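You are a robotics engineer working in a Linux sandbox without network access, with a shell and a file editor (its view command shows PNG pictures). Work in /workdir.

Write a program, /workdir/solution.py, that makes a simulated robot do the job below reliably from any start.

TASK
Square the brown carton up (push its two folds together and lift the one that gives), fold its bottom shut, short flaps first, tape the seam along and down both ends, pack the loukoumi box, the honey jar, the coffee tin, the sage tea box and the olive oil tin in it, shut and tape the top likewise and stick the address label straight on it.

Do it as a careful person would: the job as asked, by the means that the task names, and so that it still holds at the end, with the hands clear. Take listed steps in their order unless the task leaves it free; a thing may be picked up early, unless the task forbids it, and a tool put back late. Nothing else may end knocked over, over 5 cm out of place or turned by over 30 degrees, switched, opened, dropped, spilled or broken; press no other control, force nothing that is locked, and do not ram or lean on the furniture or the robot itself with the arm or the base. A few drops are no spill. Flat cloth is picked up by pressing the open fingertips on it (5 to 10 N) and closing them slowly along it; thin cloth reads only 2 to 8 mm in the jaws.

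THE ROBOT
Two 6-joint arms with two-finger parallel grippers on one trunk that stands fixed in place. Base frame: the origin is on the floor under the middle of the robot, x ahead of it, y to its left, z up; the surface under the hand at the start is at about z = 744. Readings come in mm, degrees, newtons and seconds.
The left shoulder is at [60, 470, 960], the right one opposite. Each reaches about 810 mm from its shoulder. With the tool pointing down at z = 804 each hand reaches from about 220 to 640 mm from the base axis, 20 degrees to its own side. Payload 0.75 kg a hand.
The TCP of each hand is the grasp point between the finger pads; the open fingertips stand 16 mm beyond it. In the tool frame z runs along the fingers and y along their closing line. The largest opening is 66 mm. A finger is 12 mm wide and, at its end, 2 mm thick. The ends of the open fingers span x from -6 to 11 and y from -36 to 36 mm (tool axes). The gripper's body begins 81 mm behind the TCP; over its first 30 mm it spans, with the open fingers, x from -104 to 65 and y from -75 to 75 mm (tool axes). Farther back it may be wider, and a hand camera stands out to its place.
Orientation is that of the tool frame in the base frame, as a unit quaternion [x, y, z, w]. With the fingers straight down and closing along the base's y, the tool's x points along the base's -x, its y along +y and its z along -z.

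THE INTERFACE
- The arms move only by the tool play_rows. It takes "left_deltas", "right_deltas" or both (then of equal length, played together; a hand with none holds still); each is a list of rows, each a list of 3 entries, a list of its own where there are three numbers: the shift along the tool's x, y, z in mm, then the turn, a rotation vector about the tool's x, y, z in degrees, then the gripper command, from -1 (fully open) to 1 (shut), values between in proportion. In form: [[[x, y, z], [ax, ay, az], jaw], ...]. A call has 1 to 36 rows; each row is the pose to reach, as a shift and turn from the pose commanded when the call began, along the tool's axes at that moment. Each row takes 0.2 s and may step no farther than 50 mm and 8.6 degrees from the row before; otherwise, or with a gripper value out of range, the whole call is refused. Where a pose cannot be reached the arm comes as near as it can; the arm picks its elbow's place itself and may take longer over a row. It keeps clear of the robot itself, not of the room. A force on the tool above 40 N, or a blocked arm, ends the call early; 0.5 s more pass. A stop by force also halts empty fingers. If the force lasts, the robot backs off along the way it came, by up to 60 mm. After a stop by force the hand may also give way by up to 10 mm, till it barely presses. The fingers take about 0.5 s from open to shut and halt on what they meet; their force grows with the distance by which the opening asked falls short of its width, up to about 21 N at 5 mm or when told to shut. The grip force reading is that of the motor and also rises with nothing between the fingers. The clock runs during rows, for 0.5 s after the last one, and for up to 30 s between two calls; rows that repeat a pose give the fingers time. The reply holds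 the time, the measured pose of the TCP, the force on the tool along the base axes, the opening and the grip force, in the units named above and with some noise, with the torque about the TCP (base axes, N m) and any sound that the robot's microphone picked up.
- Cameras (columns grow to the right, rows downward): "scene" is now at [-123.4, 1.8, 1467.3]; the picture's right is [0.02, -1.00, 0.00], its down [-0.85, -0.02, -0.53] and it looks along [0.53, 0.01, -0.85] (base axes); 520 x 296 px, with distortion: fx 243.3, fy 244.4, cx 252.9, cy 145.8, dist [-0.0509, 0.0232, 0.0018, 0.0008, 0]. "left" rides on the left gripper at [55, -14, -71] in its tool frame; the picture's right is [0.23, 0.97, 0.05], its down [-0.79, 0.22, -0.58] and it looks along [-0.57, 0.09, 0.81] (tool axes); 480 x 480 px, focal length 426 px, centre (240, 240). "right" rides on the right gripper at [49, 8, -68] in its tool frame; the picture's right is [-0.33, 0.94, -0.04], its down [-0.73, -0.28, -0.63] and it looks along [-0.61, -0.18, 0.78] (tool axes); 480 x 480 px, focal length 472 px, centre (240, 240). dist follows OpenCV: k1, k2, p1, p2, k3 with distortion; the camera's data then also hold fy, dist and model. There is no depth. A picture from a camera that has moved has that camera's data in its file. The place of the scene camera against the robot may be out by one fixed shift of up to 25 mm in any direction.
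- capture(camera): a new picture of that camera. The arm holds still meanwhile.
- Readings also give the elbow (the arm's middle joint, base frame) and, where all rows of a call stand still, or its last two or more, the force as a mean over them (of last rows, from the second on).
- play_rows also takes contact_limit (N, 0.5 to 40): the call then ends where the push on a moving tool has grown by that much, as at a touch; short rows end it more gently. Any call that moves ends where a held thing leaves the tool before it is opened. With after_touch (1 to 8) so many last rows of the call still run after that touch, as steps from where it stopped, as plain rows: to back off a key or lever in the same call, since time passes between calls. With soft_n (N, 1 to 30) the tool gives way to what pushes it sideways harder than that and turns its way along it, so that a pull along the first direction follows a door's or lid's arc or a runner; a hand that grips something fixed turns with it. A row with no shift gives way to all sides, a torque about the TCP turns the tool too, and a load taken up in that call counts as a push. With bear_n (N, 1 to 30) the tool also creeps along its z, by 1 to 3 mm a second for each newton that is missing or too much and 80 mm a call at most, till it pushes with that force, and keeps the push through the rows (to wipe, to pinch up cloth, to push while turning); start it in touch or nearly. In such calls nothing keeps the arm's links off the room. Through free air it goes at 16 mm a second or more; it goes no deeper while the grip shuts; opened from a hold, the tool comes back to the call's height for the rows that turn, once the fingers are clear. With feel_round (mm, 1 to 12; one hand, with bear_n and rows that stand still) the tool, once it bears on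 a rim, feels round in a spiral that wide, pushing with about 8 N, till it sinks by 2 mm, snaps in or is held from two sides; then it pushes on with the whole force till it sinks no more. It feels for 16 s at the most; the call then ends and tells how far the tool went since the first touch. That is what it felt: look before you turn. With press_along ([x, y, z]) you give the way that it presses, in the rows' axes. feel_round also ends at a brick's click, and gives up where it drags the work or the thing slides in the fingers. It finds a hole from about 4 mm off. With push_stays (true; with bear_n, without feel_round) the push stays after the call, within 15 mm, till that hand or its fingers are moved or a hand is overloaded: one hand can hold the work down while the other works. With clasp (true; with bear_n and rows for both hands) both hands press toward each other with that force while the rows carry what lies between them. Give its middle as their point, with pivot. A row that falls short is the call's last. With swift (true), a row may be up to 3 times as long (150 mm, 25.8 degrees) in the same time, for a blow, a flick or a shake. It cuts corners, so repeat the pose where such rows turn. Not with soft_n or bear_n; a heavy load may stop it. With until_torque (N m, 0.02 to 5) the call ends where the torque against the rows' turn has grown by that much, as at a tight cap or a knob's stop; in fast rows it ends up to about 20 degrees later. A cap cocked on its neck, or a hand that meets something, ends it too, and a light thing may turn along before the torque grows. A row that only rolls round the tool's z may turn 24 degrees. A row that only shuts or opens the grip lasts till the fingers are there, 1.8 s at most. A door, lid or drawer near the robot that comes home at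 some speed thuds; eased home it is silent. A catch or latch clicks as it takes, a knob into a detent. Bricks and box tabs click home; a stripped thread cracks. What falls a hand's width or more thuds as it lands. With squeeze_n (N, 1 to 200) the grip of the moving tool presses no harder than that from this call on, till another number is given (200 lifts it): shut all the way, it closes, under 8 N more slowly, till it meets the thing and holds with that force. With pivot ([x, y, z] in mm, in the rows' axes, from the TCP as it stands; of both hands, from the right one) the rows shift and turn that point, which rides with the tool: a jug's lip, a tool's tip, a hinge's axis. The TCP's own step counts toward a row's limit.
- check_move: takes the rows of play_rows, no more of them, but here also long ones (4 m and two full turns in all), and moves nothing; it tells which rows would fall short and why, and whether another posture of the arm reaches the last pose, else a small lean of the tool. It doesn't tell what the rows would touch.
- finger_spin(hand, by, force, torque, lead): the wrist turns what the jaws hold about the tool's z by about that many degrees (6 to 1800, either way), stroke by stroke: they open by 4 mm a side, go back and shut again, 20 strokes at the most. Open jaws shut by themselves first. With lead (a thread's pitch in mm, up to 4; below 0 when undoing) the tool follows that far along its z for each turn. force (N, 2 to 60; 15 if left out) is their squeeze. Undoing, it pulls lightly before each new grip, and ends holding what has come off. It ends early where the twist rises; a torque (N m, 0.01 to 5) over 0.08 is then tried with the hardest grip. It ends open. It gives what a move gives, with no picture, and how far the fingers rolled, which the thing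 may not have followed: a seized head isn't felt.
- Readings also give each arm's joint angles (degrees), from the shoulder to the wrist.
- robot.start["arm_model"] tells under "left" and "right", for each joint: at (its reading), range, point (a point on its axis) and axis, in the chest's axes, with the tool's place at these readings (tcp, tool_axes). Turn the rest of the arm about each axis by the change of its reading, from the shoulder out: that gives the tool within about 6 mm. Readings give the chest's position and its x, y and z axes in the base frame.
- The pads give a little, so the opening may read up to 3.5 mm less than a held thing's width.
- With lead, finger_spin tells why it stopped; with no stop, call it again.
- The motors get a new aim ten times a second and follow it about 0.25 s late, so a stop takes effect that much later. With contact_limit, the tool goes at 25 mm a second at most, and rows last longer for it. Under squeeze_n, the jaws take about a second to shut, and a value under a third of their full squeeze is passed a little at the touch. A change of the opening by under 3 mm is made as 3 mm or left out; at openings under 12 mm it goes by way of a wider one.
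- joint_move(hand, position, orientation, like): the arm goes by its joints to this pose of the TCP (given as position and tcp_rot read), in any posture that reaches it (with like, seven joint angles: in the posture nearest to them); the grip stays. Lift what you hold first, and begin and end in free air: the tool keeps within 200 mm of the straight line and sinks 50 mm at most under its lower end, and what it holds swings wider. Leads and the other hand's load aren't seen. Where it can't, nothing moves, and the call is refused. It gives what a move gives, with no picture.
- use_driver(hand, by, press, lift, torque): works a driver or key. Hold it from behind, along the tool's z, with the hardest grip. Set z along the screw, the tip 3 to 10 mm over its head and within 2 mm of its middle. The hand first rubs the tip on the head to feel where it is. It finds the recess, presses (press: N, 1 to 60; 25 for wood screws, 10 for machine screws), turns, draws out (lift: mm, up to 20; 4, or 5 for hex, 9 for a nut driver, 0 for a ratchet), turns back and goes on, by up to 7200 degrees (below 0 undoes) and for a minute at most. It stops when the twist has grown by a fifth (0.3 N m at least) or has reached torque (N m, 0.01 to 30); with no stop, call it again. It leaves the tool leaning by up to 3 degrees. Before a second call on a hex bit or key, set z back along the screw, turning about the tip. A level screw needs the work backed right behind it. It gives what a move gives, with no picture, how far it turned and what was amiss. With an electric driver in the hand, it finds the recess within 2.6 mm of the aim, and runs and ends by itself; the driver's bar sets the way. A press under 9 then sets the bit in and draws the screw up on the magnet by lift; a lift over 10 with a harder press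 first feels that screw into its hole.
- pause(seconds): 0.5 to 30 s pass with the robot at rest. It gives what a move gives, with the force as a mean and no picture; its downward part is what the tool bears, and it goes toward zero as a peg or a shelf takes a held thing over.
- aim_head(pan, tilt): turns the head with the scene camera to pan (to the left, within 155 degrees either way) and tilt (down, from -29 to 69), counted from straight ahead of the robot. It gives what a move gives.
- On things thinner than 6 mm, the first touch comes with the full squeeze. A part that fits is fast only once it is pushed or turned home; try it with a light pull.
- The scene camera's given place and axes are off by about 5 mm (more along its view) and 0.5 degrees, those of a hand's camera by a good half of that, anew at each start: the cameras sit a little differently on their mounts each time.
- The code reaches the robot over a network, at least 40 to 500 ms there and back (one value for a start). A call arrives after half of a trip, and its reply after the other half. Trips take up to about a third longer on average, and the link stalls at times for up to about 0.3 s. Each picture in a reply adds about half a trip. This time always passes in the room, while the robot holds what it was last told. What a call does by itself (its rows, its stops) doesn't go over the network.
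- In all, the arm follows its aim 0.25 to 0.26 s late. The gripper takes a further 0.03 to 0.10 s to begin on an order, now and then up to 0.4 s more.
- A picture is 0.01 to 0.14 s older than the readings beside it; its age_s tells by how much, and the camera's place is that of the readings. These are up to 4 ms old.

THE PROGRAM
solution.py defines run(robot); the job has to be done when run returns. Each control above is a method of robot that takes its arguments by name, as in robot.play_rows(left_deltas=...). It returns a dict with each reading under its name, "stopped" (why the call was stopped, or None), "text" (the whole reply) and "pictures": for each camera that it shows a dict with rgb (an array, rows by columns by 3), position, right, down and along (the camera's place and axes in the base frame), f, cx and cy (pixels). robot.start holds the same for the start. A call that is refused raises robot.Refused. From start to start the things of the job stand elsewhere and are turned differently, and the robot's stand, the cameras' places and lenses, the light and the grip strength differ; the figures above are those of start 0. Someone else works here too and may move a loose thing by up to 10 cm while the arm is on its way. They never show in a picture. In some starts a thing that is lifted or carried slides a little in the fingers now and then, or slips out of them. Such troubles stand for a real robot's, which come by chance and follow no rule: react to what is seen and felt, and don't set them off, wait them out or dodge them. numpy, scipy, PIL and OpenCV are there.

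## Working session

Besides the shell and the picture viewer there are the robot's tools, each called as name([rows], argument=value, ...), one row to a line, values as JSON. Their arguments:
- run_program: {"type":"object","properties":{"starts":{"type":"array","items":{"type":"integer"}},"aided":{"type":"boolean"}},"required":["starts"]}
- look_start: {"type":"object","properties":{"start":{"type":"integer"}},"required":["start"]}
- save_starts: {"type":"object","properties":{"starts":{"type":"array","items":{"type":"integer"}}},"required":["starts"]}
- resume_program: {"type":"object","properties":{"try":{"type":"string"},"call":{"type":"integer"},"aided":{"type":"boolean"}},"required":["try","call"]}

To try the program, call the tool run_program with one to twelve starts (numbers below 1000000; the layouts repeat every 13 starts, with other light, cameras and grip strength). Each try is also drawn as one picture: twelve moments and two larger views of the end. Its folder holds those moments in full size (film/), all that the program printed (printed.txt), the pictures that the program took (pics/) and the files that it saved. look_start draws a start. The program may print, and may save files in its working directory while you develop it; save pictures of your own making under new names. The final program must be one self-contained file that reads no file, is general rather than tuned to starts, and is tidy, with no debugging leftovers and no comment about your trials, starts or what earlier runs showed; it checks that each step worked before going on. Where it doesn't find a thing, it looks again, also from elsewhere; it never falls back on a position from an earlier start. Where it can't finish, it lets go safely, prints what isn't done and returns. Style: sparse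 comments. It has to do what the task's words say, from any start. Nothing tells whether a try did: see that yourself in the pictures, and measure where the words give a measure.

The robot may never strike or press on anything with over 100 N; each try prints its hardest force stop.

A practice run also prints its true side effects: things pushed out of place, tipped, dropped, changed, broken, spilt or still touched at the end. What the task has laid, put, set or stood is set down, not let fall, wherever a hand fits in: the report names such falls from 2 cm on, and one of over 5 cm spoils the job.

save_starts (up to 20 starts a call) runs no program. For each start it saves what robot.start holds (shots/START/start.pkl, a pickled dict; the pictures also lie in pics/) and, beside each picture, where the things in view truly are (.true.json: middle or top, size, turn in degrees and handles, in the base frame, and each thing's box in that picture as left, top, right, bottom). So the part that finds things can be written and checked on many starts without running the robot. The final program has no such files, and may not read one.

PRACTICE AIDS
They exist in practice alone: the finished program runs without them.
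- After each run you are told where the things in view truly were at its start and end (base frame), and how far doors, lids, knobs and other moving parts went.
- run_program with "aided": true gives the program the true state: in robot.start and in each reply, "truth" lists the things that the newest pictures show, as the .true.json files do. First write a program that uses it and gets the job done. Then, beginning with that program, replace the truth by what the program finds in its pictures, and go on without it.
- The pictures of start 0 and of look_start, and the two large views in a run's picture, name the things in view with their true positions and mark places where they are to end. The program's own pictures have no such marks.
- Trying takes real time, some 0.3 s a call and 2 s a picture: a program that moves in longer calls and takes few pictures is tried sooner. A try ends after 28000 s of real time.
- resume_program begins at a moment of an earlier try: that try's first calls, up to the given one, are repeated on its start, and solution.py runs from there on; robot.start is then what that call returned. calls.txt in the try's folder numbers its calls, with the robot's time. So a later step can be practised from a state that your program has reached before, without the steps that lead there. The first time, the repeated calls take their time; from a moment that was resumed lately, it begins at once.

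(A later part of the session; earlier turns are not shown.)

run_program(starts=[250,251,252,253,254,255,256,257])

```text
start 250: the program ran to its end; ended at 1639 s after 630 calls; force stops 0; side effects: none; picture: runs/151_start250/film.png
truly, at the start (base frame, mm): brown carton middle [436.0, -185.0, 744.0], turned -73.0 degrees; loukoumi box middle [358.0, 63.0, 760.0], turned 173.0 degrees; brown carton inside top [393.0, -199.0, 826.0], turned -73.0 degrees; honey jar middle [461.0, 13.0, 772.0], turned -168.0 degrees; coffee tin middle [420.0, 298.0, 779.0], turned -4.0 degrees; sage tea box middle [583.0, 60.0, 778.0], turned 40.0 degrees; olive oil tin middle [387.0, 153.0, 779.0], turned -159.0 degrees; address label middle [595.0, 176.0, 817.0], turned -103.0 degrees; notched rail middle [548.0, 676.0, 777.0], turned -29.0 degrees; notched rail middle [566.0, 710.0, 777.0], turned -29.0 degrees; brown carton left bottom flap middle [340.0, -173.0, 751.0], turned to 0.0 degrees (shut 90.0, open 0.0); wind shield middle [584.0, 744.0, 792.0], turned -29.0 degrees; brown carton front bottom flap middle [348.0, -213.0, 744.0], turned to 0.0 degrees (shut 90.0, open 0.0); slotted rack middle [566.0, 710.0, 753.0], turned -29.0 degrees; brown carton left wall middle [424.0, -147.0, 751.0], turned to 2.0 degrees (shut 90.0, open 0.0); brown carton left top flap middle [507.0, -121.0, 751.0], turned to 0.0 degrees (shut 90.0, open 0.0)
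truly, at the end (base frame, mm): brown carton middle [475.0, -174.0, 794.0], turned -94.0 degrees; address label middle [356.0, -166.0, 847.0], turned 177.0 degrees; red tape gun middle [425.0, -559.0, 771.0], turned 40.0 degrees; brown carton right top flap middle [388.0, -250.0, 841.0], turned to 89.9 degrees (shut 90.0, open 0.0); brown carton right wall middle [386.0, -291.0, 794.0], turned to 89.7 degrees (shut 90.0, open 0.0); brown carton back top flap middle [352.0, -167.0, 845.0], turned to 90.2 degrees (shut 90.0, open 0.0); brown carton front top flap middle [435.0, -171.0, 845.0], turned to 90.2 degrees (shut 90.0, open 0.0); notched rail middle [548.0, 676.0, 777.0], turned -29.0 degrees; brown carton back wall middle [312.0, -164.0, 794.0], turned to 90.3 degrees (shut 90.0, open 0.0); notched rail middle [566.0, 710.0, 777.0], turned -29.0 degrees; slotted rack middle [566.0, 710.0, 753.0], turned -29.0 degrees; brown carton left top flap middle [399.0, -88.0, 841.0], turned to 89.9 degrees (shut 90.0, open 0.0); wind shield middle [584.0, 744.0, 792.0], turned -29.0 degrees
truly, parts that move: brown carton left bottom flap turns from 90 (shut) to 0 (open) degrees: 0 at the start, 0 to 118.2 on the way, 89.7 at the end; brown carton front bottom flap turns from 90 (shut) to 0 (open) degrees: 0 at the start, -5.1 to 90.3 on the way, 90 at the end; brown carton left wall turns from 90 (shut) to 0 (open) degrees: 2 at the start, 2 to 99.1 on the way, 89.7 at the end; brown carton left top flap turns from 90 (shut) to 0 (open) degrees: 0 at the start, 0 to 99.6 on the way, 89.9 at the end; brown carton front top flap turns from 90 (shut) to 0 (open) degrees: 0 at the start, -1.2 to 90.3 on the way, 90.2 at the end; brown carton back bottom flap turns from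 90 (shut) to 0 (open) degrees: 0 at the start, -12 to 90.3 on the way, 90 at the end; brown carton back wall turns from 90 (shut) to 0 (open) degrees: 178 at the start, 80.9 to 178 on the way, 90.3 at the end; brown carton back top flap turns from 90 (shut) to 0 (open) degrees: 0 at the start, -9.8 to 90.3 on the way, 90.2 at the end

start 251: the program ran to its end; ended at 1570 s after 630 calls; force stops 0; side effects: none; picture: runs/151_start251/film.png
truly, at the start (base frame, mm): brown carton middle [390.0, -136.0, 732.0], turned -97.0 degrees; loukoumi box middle [420.0, 97.0, 747.0], turned -3.0 degrees; brown carton inside top [346.0, -131.0, 814.0], turned -97.0 degrees; honey jar middle [545.0, 193.0, 764.0], turned -148.0 degrees; coffee tin middle [626.0, 148.0, 769.0], turned 13.0 degrees; sage tea box middle [335.0, 222.0, 766.0], turned -85.0 degrees; olive oil tin middle [404.0, 190.0, 769.0], turned 115.0 degrees; address label middle [553.0, 42.0, 806.0], turned -103.0 degrees; brown carton left bottom flap middle [308.0, -86.0, 739.0], turned to 0.0 degrees (shut 90.0, open 0.0); brown carton front bottom flap middle [300.0, -125.0, 732.0], turned to 0.0 degrees (shut 90.0, open 0.0); brown carton left wall middle [395.0, -96.0, 739.0], turned to 2.0 degrees (shut 90.0, open 0.0); brown carton back bottom flap middle [281.0, -284.0, 742.0], turned to 0.0 degrees (shut 90.0, open 0.0); brown carton left top flap middle [482.0, -106.0, 739.0], turned to 0.0 degrees (shut 90.0, open 0.0); brown carton back wall middle [372.0, -295.0, 742.0], turned to 178.0 degrees (shut 90.0, open 0.0); brown carton front top flap middle [481.0, -147.0, 732.0], turned to 0.0 degrees (shut 90.0, open 0.0); brown carton back top flap middle [462.0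, -305.0, 742.0], turned to 0.0 degrees (shut 90.0, open 0.0)
truly, at the end (base frame, mm): address label middle [354.0, -171.0, 836.0], turned 176.0 degrees; red tape gun middle [401.0, -601.0, 759.0], turned 11.0 degrees; brown carton right wall middle [381.0, -296.0, 783.0], turned to 89.4 degrees (shut 90.0, open 0.0); brown carton back top flap middle [349.0, -172.0, 833.0], turned to 90.2 degrees (shut 90.0, open 0.0); brown carton front top flap middle [431.0, -177.0, 833.0], turned to 90.2 degrees (shut 90.0, open 0.0); notched rail middle [520.0, 684.0, 763.0], turned -6.0 degrees; brown carton back wall middle [308.0, -169.0, 783.0], turned to 90.6 degrees (shut 90.0, open 0.0); notched rail middle [523.0, 719.0, 763.0], turned -6.0 degrees; wind shield middle [527.0, 755.0, 777.0], turned -6.0 degrees; slotted rack middle [523.0, 719.0, 740.0], turned -6.0 degrees; brown carton left top flap middle [397.0, -93.0, 830.0], turned to 89.9 degrees (shut 90.0, open 0.0)
truly, parts that move: brown carton left bottom flap turns from 90 (shut) to 0 (open) degrees: 0 at the start, 0 to 112.6 on the way, 89.7 at the end; brown carton front bottom flap turns from 90 (shut) to 0 (open) degrees: 0 at the start, -4.6 to 90.3 on the way, 90.2 at the end; brown carton left wall turns from 90 (shut) to 0 (open) degrees: 2 at the start, 2 to 98.2 on the way, 89.4 at the end; brown carton back bottom flap turns from 90 (shut) to 0 (open) degrees: 0 at the start, -10.1 to 90.3 on the way, 90 at the end; brown carton left top flap turns from 90 (shut) to 0 (open) degrees: 0 at the start, 0 to 99.3 on the way, 89.9 at the end; brown carton back wall turns from 90 (shut) to 0 (open) degrees: 178 at the start, 81.8 to 178 on the way, 90.6 at the end; brown carton front top flap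 turns from 90 (shut) to 0 (open) degrees: 0 at the start, -0.8 to 90.3 on the way, 90.2 at the end; brown carton back top flap turns from 90 (shut) to 0 (open) degrees: 0 at the start, -7.6 to 90.3 on the way, 90.2 at the end

start 252: the program ran to its end; ended at 1633 s after 649 calls; force stops 0; side effects: none; picture: runs/151_start252/film.png
truly, at the start (base frame, mm): brown carton middle [494.0, -184.0, 741.0], turned -95.0 degrees; loukoumi box middle [431.0, 92.0, 755.0], turned 173.0 degrees; brown carton inside top [450.0, -179.0, 823.0], turned -95.0 degrees; honey jar middle [307.0, 100.0, 772.0], turned -133.0 degrees; coffee tin middle [357.0, 285.0, 777.0], turned 4.0 degrees; sage tea box middle [567.0, 227.0, 773.0], turned -168.0 degrees; olive oil tin middle [439.0, 173.0, 777.0], turned -158.0 degrees; address label middle [575.0, 116.0, 815.0], turned -103.0 degrees; brown carton left bottom flap middle [411.0, -135.0, 748.0], turned to 0.0 degrees (shut 90.0, open 0.0); label feeder middle [600.0, 110.0, 777.0], turned -103.0 degrees; brown carton front bottom flap middle [403.0, -175.0, 741.0], turned to 0.0 degrees (shut 90.0, open 0.0); brown carton left wall middle [498.0, -144.0, 748.0], turned to 2.0 degrees (shut 90.0, open 0.0); brown carton back bottom flap middle [388.0, -334.0, 751.0], turned to 0.0 degrees (shut 90.0, open 0.0); brown carton back wall middle [479.0, -343.0, 751.0], turned to 178.0 degrees (shut 90.0, open 0.0); brown carton left top flap middle [585.0, -152.0, 748.0], turned to 0.0 degrees (shut 90.0, open 0.0); brown carton front top flap middle [585.0, -192.0, 741.0], turned to 0.0 degrees (shut 90.0, open 0.0)
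truly, at the end (base frame, mm): address label middle [380.0, -168.0, 844.0], turned 177.0 degrees; notched rail middle [394.0, 622.0, 773.0], turned -43.0 degrees; notched rail middle [419.0, 649.0, 773.0], turned -43.0 degrees; wind shield middle [443.0, 675.0, 787.0], turned -43.0 degrees; slotted rack middle [419.0, 649.0, 749.0], turned -43.0 degrees; brown carton back top flap middle [378.0, -168.0, 842.0], turned to 90.2 degrees (shut 90.0, open 0.0); red tape gun middle [534.0, -577.0, 768.0], turned 8.0 degrees; brown carton front top flap middle [460.0, -173.0, 842.0], turned to 90.2 degrees (shut 90.0, open 0.0); brown carton back wall middle [337.0, -166.0, 792.0], turned to 90.4 degrees (shut 90.0, open 0.0); battery middle [520.0, 773.0, 764.0], turned -107.0 degrees; brown carton left top flap middle [424.0, -90.0, 839.0], turned to 89.9 degrees (shut 90.0, open 0.0)
truly, parts that move: brown carton left bottom flap turns from 90 (shut) to 0 (open) degrees: 0 at the start, 0 to 121.9 on the way, 89.7 at the end; brown carton front bottom flap turns from 90 (shut) to 0 (open) degrees: 0 at the start, -5.3 to 90.3 on the way, 90.1 at the end; brown carton left wall turns from 90 (shut) to 0 (open) degrees: 2 at the start, 2 to 100.1 on the way, 89.6 at the end; brown carton back bottom flap turns from 90 (shut) to 0 (open) degrees: 0 at the start, -11.4 to 90.3 on the way, 90 at the end; brown carton back wall turns from 90 (shut) to 0 (open) degrees: 178 at the start, 79.9 to 178 on the way, 90.4 at the end; brown carton left top flap turns from 90 (shut) to 0 (open) degrees: 0 at the start, 0 to 99.5 on the way, 89.9 at the end; brown carton front top flap turns from 90 (shut) to 0 (open) degrees: 0 at the start, -1.2 to 90.3 on the way, 90.2 at the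 end; brown carton back top flap turns from 90 (shut) to 0 (open) degrees: 0 at the start, -6.9 to 90.3 on the way, 90.2 at the end
Once more, as the sage tea box has moved.

start 253: the program ran to its end; ended at 1954 s after 698 calls; force stops 1, the hardest at 48 N; side effects: none; picture: runs/151_start253/film.png
truly, at the start (base frame, mm): brown carton middle [312.0, -180.0, 733.0], turned -110.0 degrees; loukoumi box middle [293.0, 139.0, 747.0], turned 126.0 degrees; brown carton inside top [270.0, -165.0, 815.0], turned -110.0 degrees; honey jar middle [382.0, 77.0, 762.0], turned 154.0 degrees; coffee tin middle [436.0, 216.0, 765.0], turned 58.0 degrees; sage tea box middle [415.0, 337.0, 764.0], turned 27.0 degrees; olive oil tin middle [314.0, 350.0, 765.0], turned -105.0 degrees; address label middle [579.0, 48.0, 806.0], turned -64.0 degrees; brown carton left wall middle [326.0, -142.0, 740.0], turned to 2.0 degrees (shut 90.0, open 0.0); brown carton left bottom flap middle [244.0, -113.0, 740.0], turned to 0.0 degrees (shut 90.0, open 0.0); brown carton left top flap middle [408.0, -172.0, 740.0], turned to 0.0 degrees (shut 90.0, open 0.0); brown carton front bottom flap middle [226.0, -149.0, 733.0], turned to 0.0 degrees (shut 90.0, open 0.0); brown carton front top flap middle [398.0, -211.0, 733.0], turned to 0.0 degrees (shut 90.0, open 0.0); brown carton back wall middle [258.0, -330.0, 742.0], turned to 178.0 degrees (shut 90.0, open 0.0); brown carton back bottom flap middle [172.0, -300.0, 742.0], turned to 0.0 degrees (shut 90.0, open 0.0); brown carton back top flap middle [344.0, -361.0, 742.0], turned to 0.0 degrees (shut 90.0, open 0.0)
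truly, at the end (base frame, mm): address label middle [319.0, -173.0, 836.0], turned 175.0 degrees; red tape gun middle [401.0, -582.0, 760.0], turned 6.0 degrees; brown carton right top flap middle [352.0, -252.0, 830.0], turned to 89.9 degrees (shut 90.0, open 0.0); brown carton back top flap middle [317.0, -169.0, 834.0], turned to 90.2 degrees (shut 90.0, open 0.0); brown carton front top flap middle [399.0, -174.0, 834.0], turned to 90.2 degrees (shut 90.0, open 0.0); notched rail middle [497.0, 717.0, 764.0], turned -10.0 degrees; brown carton back wall middle [276.0, -166.0, 784.0], turned to 90.3 degrees (shut 90.0, open 0.0); notched rail middle [519.0, 748.0, 764.0], turned -10.0 degrees; brown carton left top flap middle [364.0, -91.0, 830.0], turned to 89.9 degrees (shut 90.0, open 0.0); slotted rack middle [519.0, 748.0, 741.0], turned -10.0 degrees; wind shield middle [525.0, 783.0, 777.0], turned -10.0 degrees
truly, parts that move: brown carton left wall turns from 90 (shut) to 0 (open) degrees: 2 at the start, 2 to 112.6 on the way, 89.7 at the end; brown carton left bottom flap turns from 90 (shut) to 0 (open) degrees: 0 at the start, -0.7 to 114.7 on the way, 89.7 at the end; brown carton left top flap turns from 90 (shut) to 0 (open) degrees: 0 at the start, 0 to 99.2 on the way, 89.9 at the end; brown carton front bottom flap turns from 90 (shut) to 0 (open) degrees: 0 at the start, -3.4 to 90.3 on the way, 90 at the end; brown carton front top flap turns from 90 (shut) to 0 (open) degrees: 0 at the start, -1.9 to 90.3 on the way, 90.2 at the end; brown carton back wall turns from 90 (shut) to 0 (open) degrees: 178 at the start, 67.4 to 178 on the way, 90.3 at the end; brown carton back bottom flap turns from 90 (shut) to 0 (open) degrees: 0 at the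 start, -12.5 to 90.3 on the way, 90 at the end; brown carton back top flap turns from 90 (shut) to 0 (open) degrees: 0 at the start, -8.8 to 90.3 on the way, 90.2 at the end
Once more, as a move ended early (stopped in row 6 (right hand): the force on the tool passed its limit at 48 N (the readings are from after the stop)).
Once more, as the carton is not as expected.

start 254: the program ran to its end; ended at 1645 s after 711 calls; force stops 0; side effects: none; picture: runs/151_start254/film.png
truly, at the start (base frame, mm): brown carton middle [368.0, -202.0, 742.0], turned -94.0 degrees; loukoumi box middle [457.0, -18.0, 758.0], turned -104.0 degrees; brown carton inside top [324.0, -199.0, 824.0], turned -94.0 degrees; honey jar middle [342.0, 134.0, 773.0], turned -47.0 degrees; coffee tin middle [450.0, 245.0, 779.0], turned -13.0 degrees; sage tea box middle [356.0, 223.0, 776.0], turned 66.0 degrees; olive oil tin middle [518.0, 182.0, 779.0], turned -124.0 degrees; address label middle [563.0, 23.0, 816.0], turned -103.0 degrees; brown carton left bottom flap middle [284.0, -156.0, 749.0], turned to 0.0 degrees (shut 90.0, open 0.0); brown carton left wall middle [371.0, -162.0, 749.0], turned to 2.0 degrees (shut 90.0, open 0.0); brown carton front bottom flap middle [277.0, -196.0, 742.0], turned to 0.0 degrees (shut 90.0, open 0.0); brown carton left top flap middle [459.0, -169.0, 749.0], turned to 0.0 degrees (shut 90.0, open 0.0); brown carton front top flap middle [459.0, -209.0, 742.0], turned to 0.0 degrees (shut 90.0, open 0.0); brown carton back bottom flap middle [265.0, -355.0, 752.0], turned to 0.0 degrees (shut 90.0, open 0.0); brown carton back wall middle [356.0, -362.0, 752.0], turned to 178.0 degrees (shut 90.0, open 0.0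); label feeder middle [588.0, 18.0, 778.0], turned -103.0 degrees
truly, at the end (base frame, mm): address label middle [349.0, -174.0, 845.0], turned 175.0 degrees; red tape gun middle [350.0, -623.0, 769.0], turned 28.0 degrees; brown carton right top flap middle [380.0, -256.0, 840.0], turned to 89.9 degrees (shut 90.0, open 0.0); brown carton right wall middle [376.0, -296.0, 793.0], turned to 89.6 degrees (shut 90.0, open 0.0); brown carton back top flap middle [346.0, -172.0, 843.0], turned to 90.2 degrees (shut 90.0, open 0.0); brown carton front top flap middle [428.0, -178.0, 843.0], turned to 90.2 degrees (shut 90.0, open 0.0); notched rail middle [585.0, 620.0, 771.0], turned -13.0 degrees; brown carton back wall middle [306.0, -168.0, 793.0], turned to 90.4 degrees (shut 90.0, open 0.0); notched rail middle [592.0, 652.0, 771.0], turned -13.0 degrees; wind shield middle [599.0, 685.0, 784.0], turned -13.0 degrees; slotted rack middle [592.0, 652.0, 750.0], turned -13.0 degrees; brown carton left top flap middle [395.0, -94.0, 840.0], turned to 89.9 degrees (shut 90.0, open 0.0)
truly, parts that move: brown carton left bottom flap turns from 90 (shut) to 0 (open) degrees: 0 at the start, 0 to 119.5 on the way, 89.8 at the end; brown carton left wall turns from 90 (shut) to 0 (open) degrees: 2 at the start, 2 to 99.2 on the way, 89.6 at the end; brown carton front bottom flap turns from 90 (shut) to 0 (open) degrees: 0 at the start, -4.8 to 90.3 on the way, 90 at the end; brown carton left top flap turns from 90 (shut) to 0 (open) degrees: 0 at the start, 0 to 98.9 on the way, 89.9 at the end; brown carton front top flap turns from 90 (shut) to 0 (open) degrees: 0 at the start, -0.8 to 90.3 on the way, 90.2 at the end; brown carton back bottom flap turns from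 90 (shut) to 0 (open) degrees: 0 at the start, -12.4 to 90.3 on the way, 90 at the end; brown carton back wall turns from 90 (shut) to 0 (open) degrees: 178 at the start, 80.8 to 178 on the way, 90.4 at the end; brown carton back top flap turns from 90 (shut) to 0 (open) degrees: 0 at the start, -8.3 to 90.3 on the way, 90.2 at the end
Once more, as a move ended early (stopped in row 11 (right hand): the held thing left the tool).
Once more, as the tape gun still stands on its edge.

start 255: the program ran to its end; ended at 1622 s after 648 calls; force stops 0; side effects: none; picture: runs/151_start255/film.png
truly, at the start (base frame, mm): brown carton middle [445.0, -183.0, 733.0], turned -87.0 degrees; loukoumi box middle [338.0, 90.0, 748.0], turned -1.0 degrees; brown carton inside top [401.0, -185.0, 814.0], turned -87.0 degrees; honey jar middle [553.0, 243.0, 764.0], turned 12.0 degrees; coffee tin middle [425.0, 229.0, 766.0], turned 162.0 degrees; sage tea box middle [333.0, 235.0, 766.0], turned -49.0 degrees; olive oil tin middle [420.0, 41.0, 766.0], turned 59.0 degrees; address label middle [539.0, 100.0, 806.0], turned -82.0 degrees; brown carton left bottom flap middle [356.0, -147.0, 739.0], turned to 0.0 degrees (shut 90.0, open 0.0); brown carton front bottom flap middle [354.0, -187.0, 733.0], turned to 0.0 degrees (shut 90.0, open 0.0); brown carton left wall middle [444.0, -143.0, 739.0], turned to 2.0 degrees (shut 90.0, open 0.0); brown carton left top flap middle [531.0, -139.0, 739.0], turned to 0.0 degrees (shut 90.0, open 0.0); brown carton front top flap middle [537.0, -179.0, 733.0], turned to 0.0 degrees (shut 90.0, open 0.0); brown carton back bottom flap middle [362.0, -347.0, 742.0], turned to 0.0 degrees (shut 90.0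, open 0.0); brown carton back wall middle [453.0, -343.0, 742.0], turned to 178.0 degrees (shut 90.0, open 0.0); wind shield middle [540.0, 729.0, 778.0], turned -5.0 degrees
truly, at the end (base frame, mm): address label middle [355.0, -143.0, 836.0], turned 175.0 degrees; red tape gun middle [351.0, -632.0, 760.0], turned 7.0 degrees; notched rail middle [533.0, 657.0, 764.0], turned -5.0 degrees; brown carton back top flap middle [351.0, -142.0, 834.0], turned to 90.3 degrees (shut 90.0, open 0.0); brown carton front top flap middle [433.0, -148.0, 834.0], turned to 90.2 degrees (shut 90.0, open 0.0); notched rail middle [536.0, 693.0, 764.0], turned -5.0 degrees; wind shield middle [540.0, 729.0, 778.0], turned -5.0 degrees; slotted rack middle [536.0, 693.0, 741.0], turned -5.0 degrees; brown carton back wall middle [311.0, -139.0, 783.0], turned to 90.5 degrees (shut 90.0, open 0.0)
truly, parts that move: brown carton left bottom flap turns from 90 (shut) to 0 (open) degrees: 0 at the start, 0 to 117.3 on the way, 89.7 at the end; brown carton front bottom flap turns from 90 (shut) to 0 (open) degrees: 0 at the start, -5.1 to 90.3 on the way, 90 at the end; brown carton left wall turns from 90 (shut) to 0 (open) degrees: 2 at the start, 2 to 99.1 on the way, 89.5 at the end; brown carton left top flap turns from 90 (shut) to 0 (open) degrees: 0 at the start, 0 to 98.9 on the way, 90 at the end; brown carton front top flap turns from 90 (shut) to 0 (open) degrees: 0 at the start, -0.8 to 90.3 on the way, 90.2 at the end; brown carton back bottom flap turns from 90 (shut) to 0 (open) degrees: 0 at the start, -11.4 to 90.3 on the way, 90 at the end; brown carton back wall turns from 90 (shut) to 0 (open) degrees: 178 at the start, 80.9 to 178 on the way, 90.5 at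 the end; brown carton back top flap turns from 90 (shut) to 0 (open) degrees: 0 at the start, -6.5 to 90.3 on the way, 90.3 at the end
Once more, as the loukoumi box has moved.

start 256: the program ran to its end; ended at 1453 s after 629 calls; force stops 0; side effects: none; picture: runs/151_start256/film.png
truly, at the start (base frame, mm): loukoumi box middle [318.0, 124.0, 748.0], turned -92.0 degrees; brown carton inside top [375.0, -139.0, 814.0], turned -124.0 degrees; honey jar middle [311.0, 305.0, 764.0], turned -83.0 degrees; coffee tin middle [536.0, 244.0, 764.0], turned 155.0 degrees; sage tea box middle [414.0, 277.0, 767.0], turned 136.0 degrees; olive oil tin middle [404.0, 88.0, 764.0], turned -55.0 degrees; address label middle [573.0, 97.0, 805.0], turned -100.0 degrees; label feeder middle [599.0, 92.0, 768.0], turned -100.0 degrees; brown carton left bottom flap middle [362.0, -81.0, 739.0], turned to 0.0 degrees (shut 90.0, open 0.0); brown carton front bottom flap middle [336.0, -113.0, 732.0], turned to 0.0 degrees (shut 90.0, open 0.0); brown carton left wall middle [435.0, -130.0, 739.0], turned to 2.0 degrees (shut 90.0, open 0.0); brown carton back bottom flap middle [248.0, -246.0, 742.0], turned to 0.0 degrees (shut 90.0, open 0.0); brown carton back wall middle [324.0, -296.0, 742.0], turned to 178.0 degrees (shut 90.0, open 0.0); brown carton left top flap middle [508.0, -178.0, 739.0], turned to 0.0 degrees (shut 90.0, open 0.0); brown carton front top flap middle [489.0, -214.0, 732.0], turned to 0.0 degrees (shut 90.0, open 0.0); brown carton back top flap middle [400.0, -347.0, 742.0], turned to 0.0 degrees (shut 90.0, open 0.0)
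truly, at the end (base frame, mm): address label middle [348.0, -172.0, 835.0], turned 177.0 degrees; red tape gun middle [432.0, -578.0, 759.0], turned 54.0 degrees; brown carton right top flap middle [384.0, -254.0, 829.0], turned to 90.0 degrees (shut 90.0, open 0.0); brown carton right wall middle [382.0, -294.0, 783.0], turned to 89.6 degrees (shut 90.0, open 0.0); brown carton back top flap middle [347.0, -171.0, 833.0], turned to 90.3 degrees (shut 90.0, open 0.0); brown carton front top flap middle [430.0, -174.0, 833.0], turned to 90.2 degrees (shut 90.0, open 0.0); brown carton back wall middle [307.0, -169.0, 783.0], turned to 90.4 degrees (shut 90.0, open 0.0); notched rail middle [487.0, 734.0, 762.0], turned -6.0 degrees; notched rail middle [491.0, 769.0, 762.0], turned -6.0 degrees; brown carton left top flap middle [393.0, -92.0, 829.0], turned to 90.0 degrees (shut 90.0, open 0.0)
truly, parts that move: brown carton left bottom flap turns from 90 (shut) to 0 (open) degrees: 0 at the start, 0 to 117.4 on the way, 89.7 at the end; brown carton front bottom flap turns from 90 (shut) to 0 (open) degrees: 0 at the start, -3.9 to 90.3 on the way, 90 at the end; brown carton left wall turns from 90 (shut) to 0 (open) degrees: 2 at the start, 2 to 106.7 on the way, 89.6 at the end; brown carton back bottom flap turns from 90 (shut) to 0 (open) degrees: 0 at the start, -11.1 to 90.3 on the way, 90 at the end; brown carton back wall turns from 90 (shut) to 0 (open) degrees: 178 at the start, 73.3 to 178 on the way, 90.4 at the end; brown carton left top flap turns from 90 (shut) to 0 (open) degrees: 0 at the start, 0 to 105.8 on the way, 90 at the end; brown carton front top flap turns from 90 (shut) to 0 (open) degrees: 0 at the start, -2 to 90.3 on the way, 90.2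 at the end; brown carton back top flap turns from 90 (shut) to 0 (open) degrees: 0 at the start, -6.8 to 90.3 on the way, 90.3 at the end

start 257: the program ran to its end; ended at 1241 s after 463 calls; force stops 1, the hardest at 40 N; side effects: parcel tea was dropped, not set down; sage tea box was let fall 7 cm into its place; picture: runs/151_start257/film.png
truly, at the start (base frame, mm): brown carton middle [498.0, -147.0, 745.0], turned -95.0 degrees; loukoumi box middle [347.0, 160.0, 761.0], turned 122.0 degrees; brown carton inside top [454.0, -144.0, 827.0], turned -95.0 degrees; honey jar middle [489.0, 50.0, 773.0], turned -56.0 degrees; coffee tin middle [473.0, 127.0, 780.0], turned 110.0 degrees; sage tea box middle [418.0, 274.0, 780.0], turned 180.0 degrees; olive oil tin middle [611.0, 225.0, 780.0], turned -10.0 degrees; address label middle [663.0, 129.0, 818.0], turned -106.0 degrees; brown carton left bottom flap middle [415.0, -100.0, 752.0], turned to 0.0 degrees (shut 90.0, open 0.0); brown carton front bottom flap middle [407.0, -139.0, 745.0], turned to 0.0 degrees (shut 90.0, open 0.0); wind shield middle [416.0, 777.0, 791.0], turned -26.0 degrees; notched rail middle [383.0, 711.0, 777.0], turned -26.0 degrees; notched rail middle [400.0, 744.0, 777.0], turned -26.0 degrees; brown carton left wall middle [502.0, -107.0, 752.0], turned to 2.0 degrees (shut 90.0, open 0.0); slotted rack middle [400.0, 744.0, 753.0], turned -26.0 degrees; brown carton back bottom flap middle [393.0, -299.0, 754.0], turned to 0.0 degrees (shut 90.0, open 0.0)
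truly, at the end (base frame, mm): brown carton middle [401.0, -230.0, 795.0], turned 92.0 degrees; loukoumi box middle [503.0, -291.0, 769.0], turned -15.0 degrees; honey jar middle [489.0, 50.0, 773.0], turned -56.0 degrees; coffee tin middle [473.0, 127.0, 780.0], turned 110.0 degrees; sage tea box middle [410.0, 363.0, 766.0], turned -128.0 degrees; olive oil tin middle [611.0, 225.0, 780.0], turned -10.0 degrees; address label middle [663.0, 129.0, 818.0], turned -106.0 degrees; brown carton left top flap middle [488.0, -346.0, 883.0], turned to -0.8 degrees (shut 90.0, open 0.0); brown carton front top flap middle [400.0, -230.0, 887.0], turned to -1.5 degrees (shut 90.0, open 0.0); brown carton left wall middle [488.0, -345.0, 795.0], turned to 87.6 degrees (shut 90.0, open 0.0); notched rail middle [383.0, 711.0, 777.0], turned -26.0 degrees; brown carton left bottom flap middle [485.0, -305.0, 749.0], turned to 89.9 degrees (shut 90.0, open 0.0); notched rail middle [400.0, 744.0, 777.0], turned -26.0 degrees; brown carton back top flap middle [564.0, -217.0, 887.0], turned to 0.6 degrees (shut 90.0, open 0.0); red tape gun middle [577.0, -521.0, 772.0], turned -9.0 degrees; slotted rack middle [400.0, 744.0, 753.0], turned -26.0 degrees
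truly, parts that move: brown carton left bottom flap turns from 90 (shut) to 0 (open) degrees: 0 at the start, 0 to 118.3 on the way, 89.9 at the end; brown carton front bottom flap turns from 90 (shut) to 0 (open) degrees: 0 at the start, -3.5 to 90.3 on the way, 90.2 at the end; brown carton left wall turns from 90 (shut) to 0 (open) degrees: 2 at the start, 2 to 99.4 on the way, 87.6 at the end; brown carton back bottom flap turns from 90 (shut) to 0 (open) degrees: 0 at the start, -6 to 90.3 on the way, 90.2 at the end; brown carton back wall turns from 90 (shut) to 0 (open) degrees: 178 at the start, 80.6 to 178 on the way, 92.4 at the end; brown carton left top flap turns from 90 (shut) to 0 (open) degrees: 0 at the start, -0.8 to 0 on the way, -0.8 at the end; brown carton front top flap turns from 90 (shut) to 0 (open) degrees: 0 at the start, -1.6 to 5.4 on the way, -1.5 at the end; brown carton back top flap turns from 90 (shut) to 0 (open) degrees: 0 at the start, -2 to 1.5 on the way, 0.6 at the end
Once more, as a move ended early (stopped in row 16 (right hand): the force on the tool passed its limit at 40 N (the readings are from after the stop)).
Once more, as missed the honey jar.
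Once more, as missed the honey jar.
Once more, as the honey jar has moved.
Once more, as a move ended early (stopped in row 7 (left hand): the held thing left the tool).
Stopped, as missed the honey jar. Not done: packing, shutting and taping its top, taping the top's other end, sticking the label on straight.
```

```bash
cd /workdir && ls runs | grep '^151' && cat runs/151_start257/printed.txt && wc -l src/*.py solution.py && cat src/pack.py
```

```text
151_start250
151_start251
151_start252
151_start253
151_start254
151_start255
151_start256
151_start257
Once more, as a move ended early (stopped in row 16 (right hand): the force on the tool passed its limit at 40 N (the readings are from after the stop)).
Once more, as missed the honey jar.
Once more, as missed the honey jar.
Once more, as the honey jar has moved.
Once more, as a move ended early (stopped in row 7 (left hand): the held thing left the tool).
Stopped, as missed the honey jar. Not done: packing, shutting and taping its top, taping the top's other end, sticking the label on straight.
   148 src/calib.py
   124 src/carton.py
   178 src/dev.py
    96 src/dev0.py
   335 src/fit.py
   240 src/job.py
   149 src/kin.py
   122 src/label.py
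   216 src/motion.py
   233 src/pack.py
   244 src/plan.py
   146 src/shut.py
   335 src/sight.py
   144 src/square.py
   192 src/tape.py
   125 src/turn.py
  2735 solution.py
  5762 total


# ---------------------------------------------------------------- packing

# Each thing's place in the carton (along, across), and the heading, tilt and sideways lean with which the hand fits in.
LAYOUT = {"loukoumi box": (75, 17, 78, 26, 18),
          "honey jar": (-72, -39, 230, 33, 0),
          "coffee tin": (8, -40, 232, 32, 0),
          "sage tea box": (12, 36, 90, 27, 0),
          "olive oil tin": (-57, 37, 123, 27, 0)}


def grip(thing, tilt, toward, lean=0):
    """The way down to a grip near the thing's top; with a lean, the thing is turned into its place on one edge."""
    flat = turn_z(toward)
    M = rot(flat[:, 0], -lean)
    middle = thing.p + (np.abs(M @ flat)[2] - Z) @ thing.size / 2 * Z
    way = Way(middle + (thing.size[2] / 2 - 5 - 0.0022 * tilt ** 2) * M[:, 2], M @ leaning(tilt, toward))
    beside = Way(way.p + flat @ vec(-0.7 * lean, lean, 0), turn_z(-1.1 * lean) @ way.R)
    return [back(beside, 0, 75), back(beside, 0, 35 - 1.6 * lean), way]


def carrying(thing, there, tilt, start, turn, height, lean=0):
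    """The path that takes a thing there, with its foot at this height between."""
    take, put = grip(thing, tilt, start), grip(there, tilt, start + turn, lean)
    a, b = take[-1].p, put[0].p
    level = a[2] + height - thing.p[2] + thing.size[2] / 2
    over = [Way(vec(*(a + t * (b - a))[:2], level), grip(there, tilt, start + t * turn, t * t * lean)[0].R)
            for t in np.linspace(0, 1, 7)]
    return take + over + put


def righting(thing, there, start, turn, tilt, roll):
    """The path that takes a toppled thing whose top is toward the heading start, and stands it there."""
    def way(t, up):
        M = turn_z(start + t * turn) @ turn_y(-90 * t)
        return Way(thing.p + t * (there.p - thing.p) + up * Z + M @ vec(12, 0, max(0, 25 - thing.size[2] / 2)),
                   M @ leaning(tilt, 180, roll))

    over = [way(t, 105) for t in np.linspace(0, 1, 7)]
    return [way(0, up) for up in (90, 58, 0)] + over + [way(1, up) for up in (75, 35, 1)]


class Packing(Handling):
    def carry(self, arm, thing, plan, width, gape, release):
        (ways, q), boxes = plan, self.carton.boxes() + [thing.box()]
        self.park(self.other(arm), boxes)
        self.travel(arm, q[0], boxes, jaw_for(gape))
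        self.check_carton()
        self.move(arm, ways[1], step=10, free=True)
        off = self.confirm(arm, thing)
        self.moved.add(thing.name)
        ways = [Way(w.p + off, w.R) for w in ways[:3]] + ways[3:]
        self.move(arm, back(ways[2], 0, 25), ways[2], step=9)
        self.grasp(arm, thing.name, width, 8, 10 if "box" in thing.name else 15)
        try:
            for stretch, step in (ways[3:-3], 20), (ways[-3:-2], 12), (ways[-2:], 9):
                self.move(arm, *stretch, step=step, free=step > 9)
                expect(arm.width > width - 9, f"the {thing.name} has slipped out")
            expect(arm.p[2] < arm.aim.p[2] + 14, f"the {thing.name} does not go down")
        except Trouble:
            if arm.width > width - 9:
                k = min(range(3, len(ways) - 3), key=lambda k: norm(ways[k].p - arm.p))
                self.move(arm, *ways[k - (k == 3):1:-1], step=12)
            if not self.carton.holds(arm.tip):
                raise
            print(f"The {thing.name} has slipped into the carton.")
        self.jaws(arm, jaw_for(release), squeeze_n=200)
        self.move(arm, back(ways[-1], 0, 35), ways[-3], ways[-4], step=14)

    def berth(self, thing):
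        """The thing at its place in the carton, and the hand's tilt, heading and lean there."""
        c, (s, n, toward, tilt, lean) = self.carton, LAYOUT[thing.name]
        changes = grid((-4, 0, 4), (-8, -4, 0, 4, 8), (-8, -4, 0, 4, 8))
        floor = vec(*c.middle[:2], self.table + 6 + thing.size[2] / 2)
        kinds = [(thing.at(floor + c.R @ vec(s, 0, n + a), 0), tilt + d, c.yaw + toward + b, lean)
                 for a, b, d in changes]
        options = [[back(grip(*kind)[0], 0, up) for up in range(85, -76, -32)] for kind in kinds]
        ways, _ = self.choose(self.right, options, c.boxes(), min(66, thing.size[1] + 20),
                              np.abs(changes) @ [0.4, 0.1, 0.1] * (1 + lean / 3), room=8, least=-8, mate=False)
        return kinds[options.index(ways)]

    def plan_packing(self, thing, there, tilt, toward, lean):
        options = [carrying(thing, there, tilt, start, (toward - start) % 360 - around, self.table + 205, lean)
                   for start in thing.yaw + np.arange(0, 360, 20 if thing.round else 180) for around in (0, 360)]
        return self.choose(self.right, options, [self.carton.boxes()] * 9 + [[]] * 4, 66, mate=False, room=8, least=3)

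    def handovers(self, thing, berth):
        """Free places within both hands' reach from which the right hand can pack this thing."""
        spots, places = [], []
        for x, y in product(range(240, 560, 25), range(-150, 180, 25)):
            p = vec(x, y, thing.p[2] - 1)
            room = min(self.room_at(p), distance(p, self.carton.boxes()) - 45) - thing.size[0] / 2
            if room > 8:
                spots.append((max(norm(p - shoulder(hand)) for hand in SIDE) - 2 * min(room, 45), *p))
        for (cost, *p), yaw in product(sorted(spots)[:40], range(0, 180, 180 if thing.round else 20)):
            with suppress(Trouble):
                self.plan_packing(thing.at(p, yaw), *berth)
                places.append((thing.at(p, yaw), 0.03 * cost - self.rating[0]))
            if len(places) > (8 if thing.round else 30):
                break
        return places

    def gaps_after(self, box, shift):
        """The gaps around a thing that is slid so far; none if it meets something on the way."""
        rims = np.vstack([box.rim(), box.rim() + 50 * Z]) + np.linspace(0 * shift, shift, 8)[:, None]
        gaps = distance(rims, self.obstacles() + self.carton.boxes())
        return np.minimum(gaps[-1], self.table_at(box.p + shift) - 30) * (gaps.min() >= min(gaps[0].min() - 3, 8))

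    def push_out(self, thing):
        """Pushes a thing into the open, with two fingertips at its foot."""
        boxes, box, options, costs, plans = self.carton.boxes(), thing.box(), [], [], []
        for side, skew in product(range(0, 360, 45 if thing.round else 90), (0, -14, 14)):
            u, half = turn_z(thing.yaw + side + skew)[:, 0], thing.size[side // 90 % 2] / 2
            room, far = max((np.minimum(self.gaps_after(box, far * u), 35).mean() - far / 150, far)
                            for far in range(50, 131, 20))
            tilts = (25, 40, 55) if thing.size[2] > half else (0, 12, 25, 45)
            for tilt, lean, roll in product(tilts, range(-30, 31, 10), (0, 180)) if room > 15 else ():
                options.append([tip_at(vec(*box.p[:2], self.table + 13 + up) + (s - half) * u,
                                       rot(u, lean) @ leaning(tilt, heading(u), roll))
                                for s, up in ((-20, 110), (-20, 50), (-16, 0), (far / 2, 0), (far, 0), (far - 20, 0),
                                              (-16, 0), (-20, 110))])
                costs.append(35 - room + 0.2 * abs(skew) + 0.05 * abs(lean))
        for arm in self.arms:
            with suppress(Trouble):
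                plan = self.choose(arm, options, boxes, 22, np.array(costs), room=8, least=0, mate=False)
                plans.append((self.rating[0], arm, *plan))
        expect(plans, f"there is no way to fetch the {thing.name}")
        _, arm, ways, q = max(plans, key=lambda plan: plan[0])
        self.park(self.other(arm), boxes + [box])
        self.travel(arm, q[0], boxes + [box], jaw_for(22))
        self.check_thing(thing.name)
        self.moved.add(thing.name)
        self.move(arm, ways[1], step=10, free=True)
        self.move(arm, *ways[2:], step=8)
        self.note(thing.at(thing.p + 2 * (ways[4].p - ways[3].p), thing.yaw))

    def bring_out(self, thing):
        plan = None
        with suppress(Trouble):
            plan = not thing.round and self.plan_drawing(thing)
        return self.draw_out(thing, *plan) if plan else self.push_out(thing)

    def plan_drawing(self, thing):
        box = thing.box()
        shift = max((far * turn_z(a)[:, 0] for a in range(0, 360, 15) for far in (20, 35, 50)),
                    key=lambda shift: self.gaps_after(box, shift).min())
        kinds, options = grid((0, 15, 30, 45), (0, 180), (-.7, -.4, .4, .7), (0, -12, 12), (0, -.55, .55)), []
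        for tilt, turn, end, lean, aside in kinds:
            way = grip(thing, tilt, thing.yaw + turn)[2]
            off = box.R @ vec(end * box.half[0], aside * (33 - box.half[1]), 0)
            options.append([Way(way.p + off + t * shift + up * Z, rot(box.R[:, 0], lean) @ way.R)
                            for t, up in ((0, 75), (0, 50), (0, 25), (0, 0), (1, 2), (1, 75))])
        return shift, *self.choose(self.left, options, self.carton.boxes(), 66, np.abs(kinds) @ [0.02, 0, 3, 0.2, 3],
                                   room=8, least=-1.5, mate=False)

    def draw_out(self, thing, shift, ways, q):
        """Takes a hemmed-in thing by one end and draws it along the table into the open."""
        arm, boxes, box = self.left, self.carton.boxes(), thing.box()
        self.park(self.right, boxes)
        self.travel(arm, q[0], boxes + [box], OPEN)
        self.check_thing(thing.name)
        self.move(arm, ways[2], step=10, free=True)
        self.move(arm, ways[3], step=8)
        self.grasp(arm, thing.name, thing.size[1], 8, 6)
        self.move(arm, ways[4], step=6)
        self.jaws(arm, OPEN, squeeze_n=200)
        self.move(arm, ways[5])
        self.things[thing.name] = thing.at(thing.p + shift, thing.yaw)
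        self.confirm(arm, self.things[thing.name], 99)
        self.park(arm, boxes + [self.things[thing.name].box()])

    def bring_near(self, thing, berth):
        boxes, places, plans = self.carton.boxes(), self.handovers(thing, berth), []
        expect(places, f"there is no place from which to pack the {thing.name}")
        sides = [0] if thing.round or thing.size[0] > 60 else [0, 90]
        for arm, tilt, side, play in product(self.arms, (12, 28, 42, 56, 70), sides, (26, 11)):
            width = thing.size[0 if side else 1]
            gape = min(width + play, 66)
            skews = [0] if thing.round or gape < width + 20 else [0, -20, 20]
            starts = list(product(thing.yaw + side + np.arange(0, 360, 15 if thing.round else 180), skews))
            ends = [(there, there.yaw + side + k, cost) for there, cost in places
                    for k in range(0, 360, 30 if thing.round else 180)]
            with suppress(Trouble):
                takes = [grip(thing, tilt, start + skew) for start, skew in starts]
                costs = np.array([0.4 * abs(skew) for _, skew in starts])
                start = sum(starts[takes.index(self.choose(arm, takes, boxes, gape, costs, 10, 1, False)[0])])
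                merit = self.rating[0] - 0.1 * tilt + 0.3 * (gape - width)
                if all(merit > plan[0] for plan in plans):
                    paths = [carrying(thing, there, tilt, start, wrap(end - start), self.table + 100)
                             for there, end, _ in ends]
                    plan = self.choose(arm, paths, boxes, gape, np.array([e[2] for e in ends]), 10, 1, False)
                    plans.append((merit + self.rating[0], arm, plan, ends[paths.index(plan[0])][0], width, gape))
        if not plans:
            return self.bring_out(thing)
        _, arm, plan, there, width, gape = max(plans, key=lambda p: p[0])
        self.carry(arm, thing, plan, width, gape, gape)
        self.moved.discard(self.note(there.at(there.p + Z, there.yaw)).name)
        self.park(self.left, boxes)

    def stand_again(self, thing, berth):
        boxes, side, plans = self.carton.boxes(), 90 * (thing.size[1] > thing.size[2]), []
        ends = [(there, there.yaw + side + k, cost) for there, cost in self.handovers(thing.upright(), berth)
                for k in range(0, 360, 30 if there.round else 180)]
        for arm, flip, tilt, roll in product(self.arms, (0, 180), (24, 34, 44, 54), (0, 180)):
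            start = thing.yaw + flip
            paths = [righting(thing, there, start, wrap(end - start), tilt, roll) for there, end, _ in ends]
            with suppress(Trouble):
                plan = self.choose(arm, paths, boxes, 66, np.array([e[2] for e in ends]), 10, -3, False)
                merit = self.rating[0] - flip * (thing.name in CYLINDERS)
                plans.append((merit, arm, plan, ends[paths.index(plan[0])][0]))
        if not plans:
            return self.bring_out(thing)
        _, arm, plan, there = max(plans, key=lambda p: p[0])
        self.carry(arm, thing, plan, thing.size[1], 66, 66)
        self.note(there.at(there.p + Z, there.yaw))

    def pack(self, name):
        """What the right hand can reach only at a stretch is brought nearer first."""
        for handled in range(6):
            thing = self.see_thing(name)
            del self.room[name]
            berth, plan = self.berth(thing.upright()), None
            if thing.toppled:
                self.stand_again(thing, berth)
                continue
            with suppress(Trouble):
                plan = self.plan_packing(thing, *berth)
            strained = self.rating[0] < -7 or any("force" in mishap for mishap in self.mishaps)
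            if plan and (handled or self.lenience or not strained):
                return self.carry(self.right, thing, plan, thing.size[1], 66, thing.size[1] + 12)
            self.bring_near(thing, berth)
        raise Trouble(f"there is no way to pack the {name}")
```

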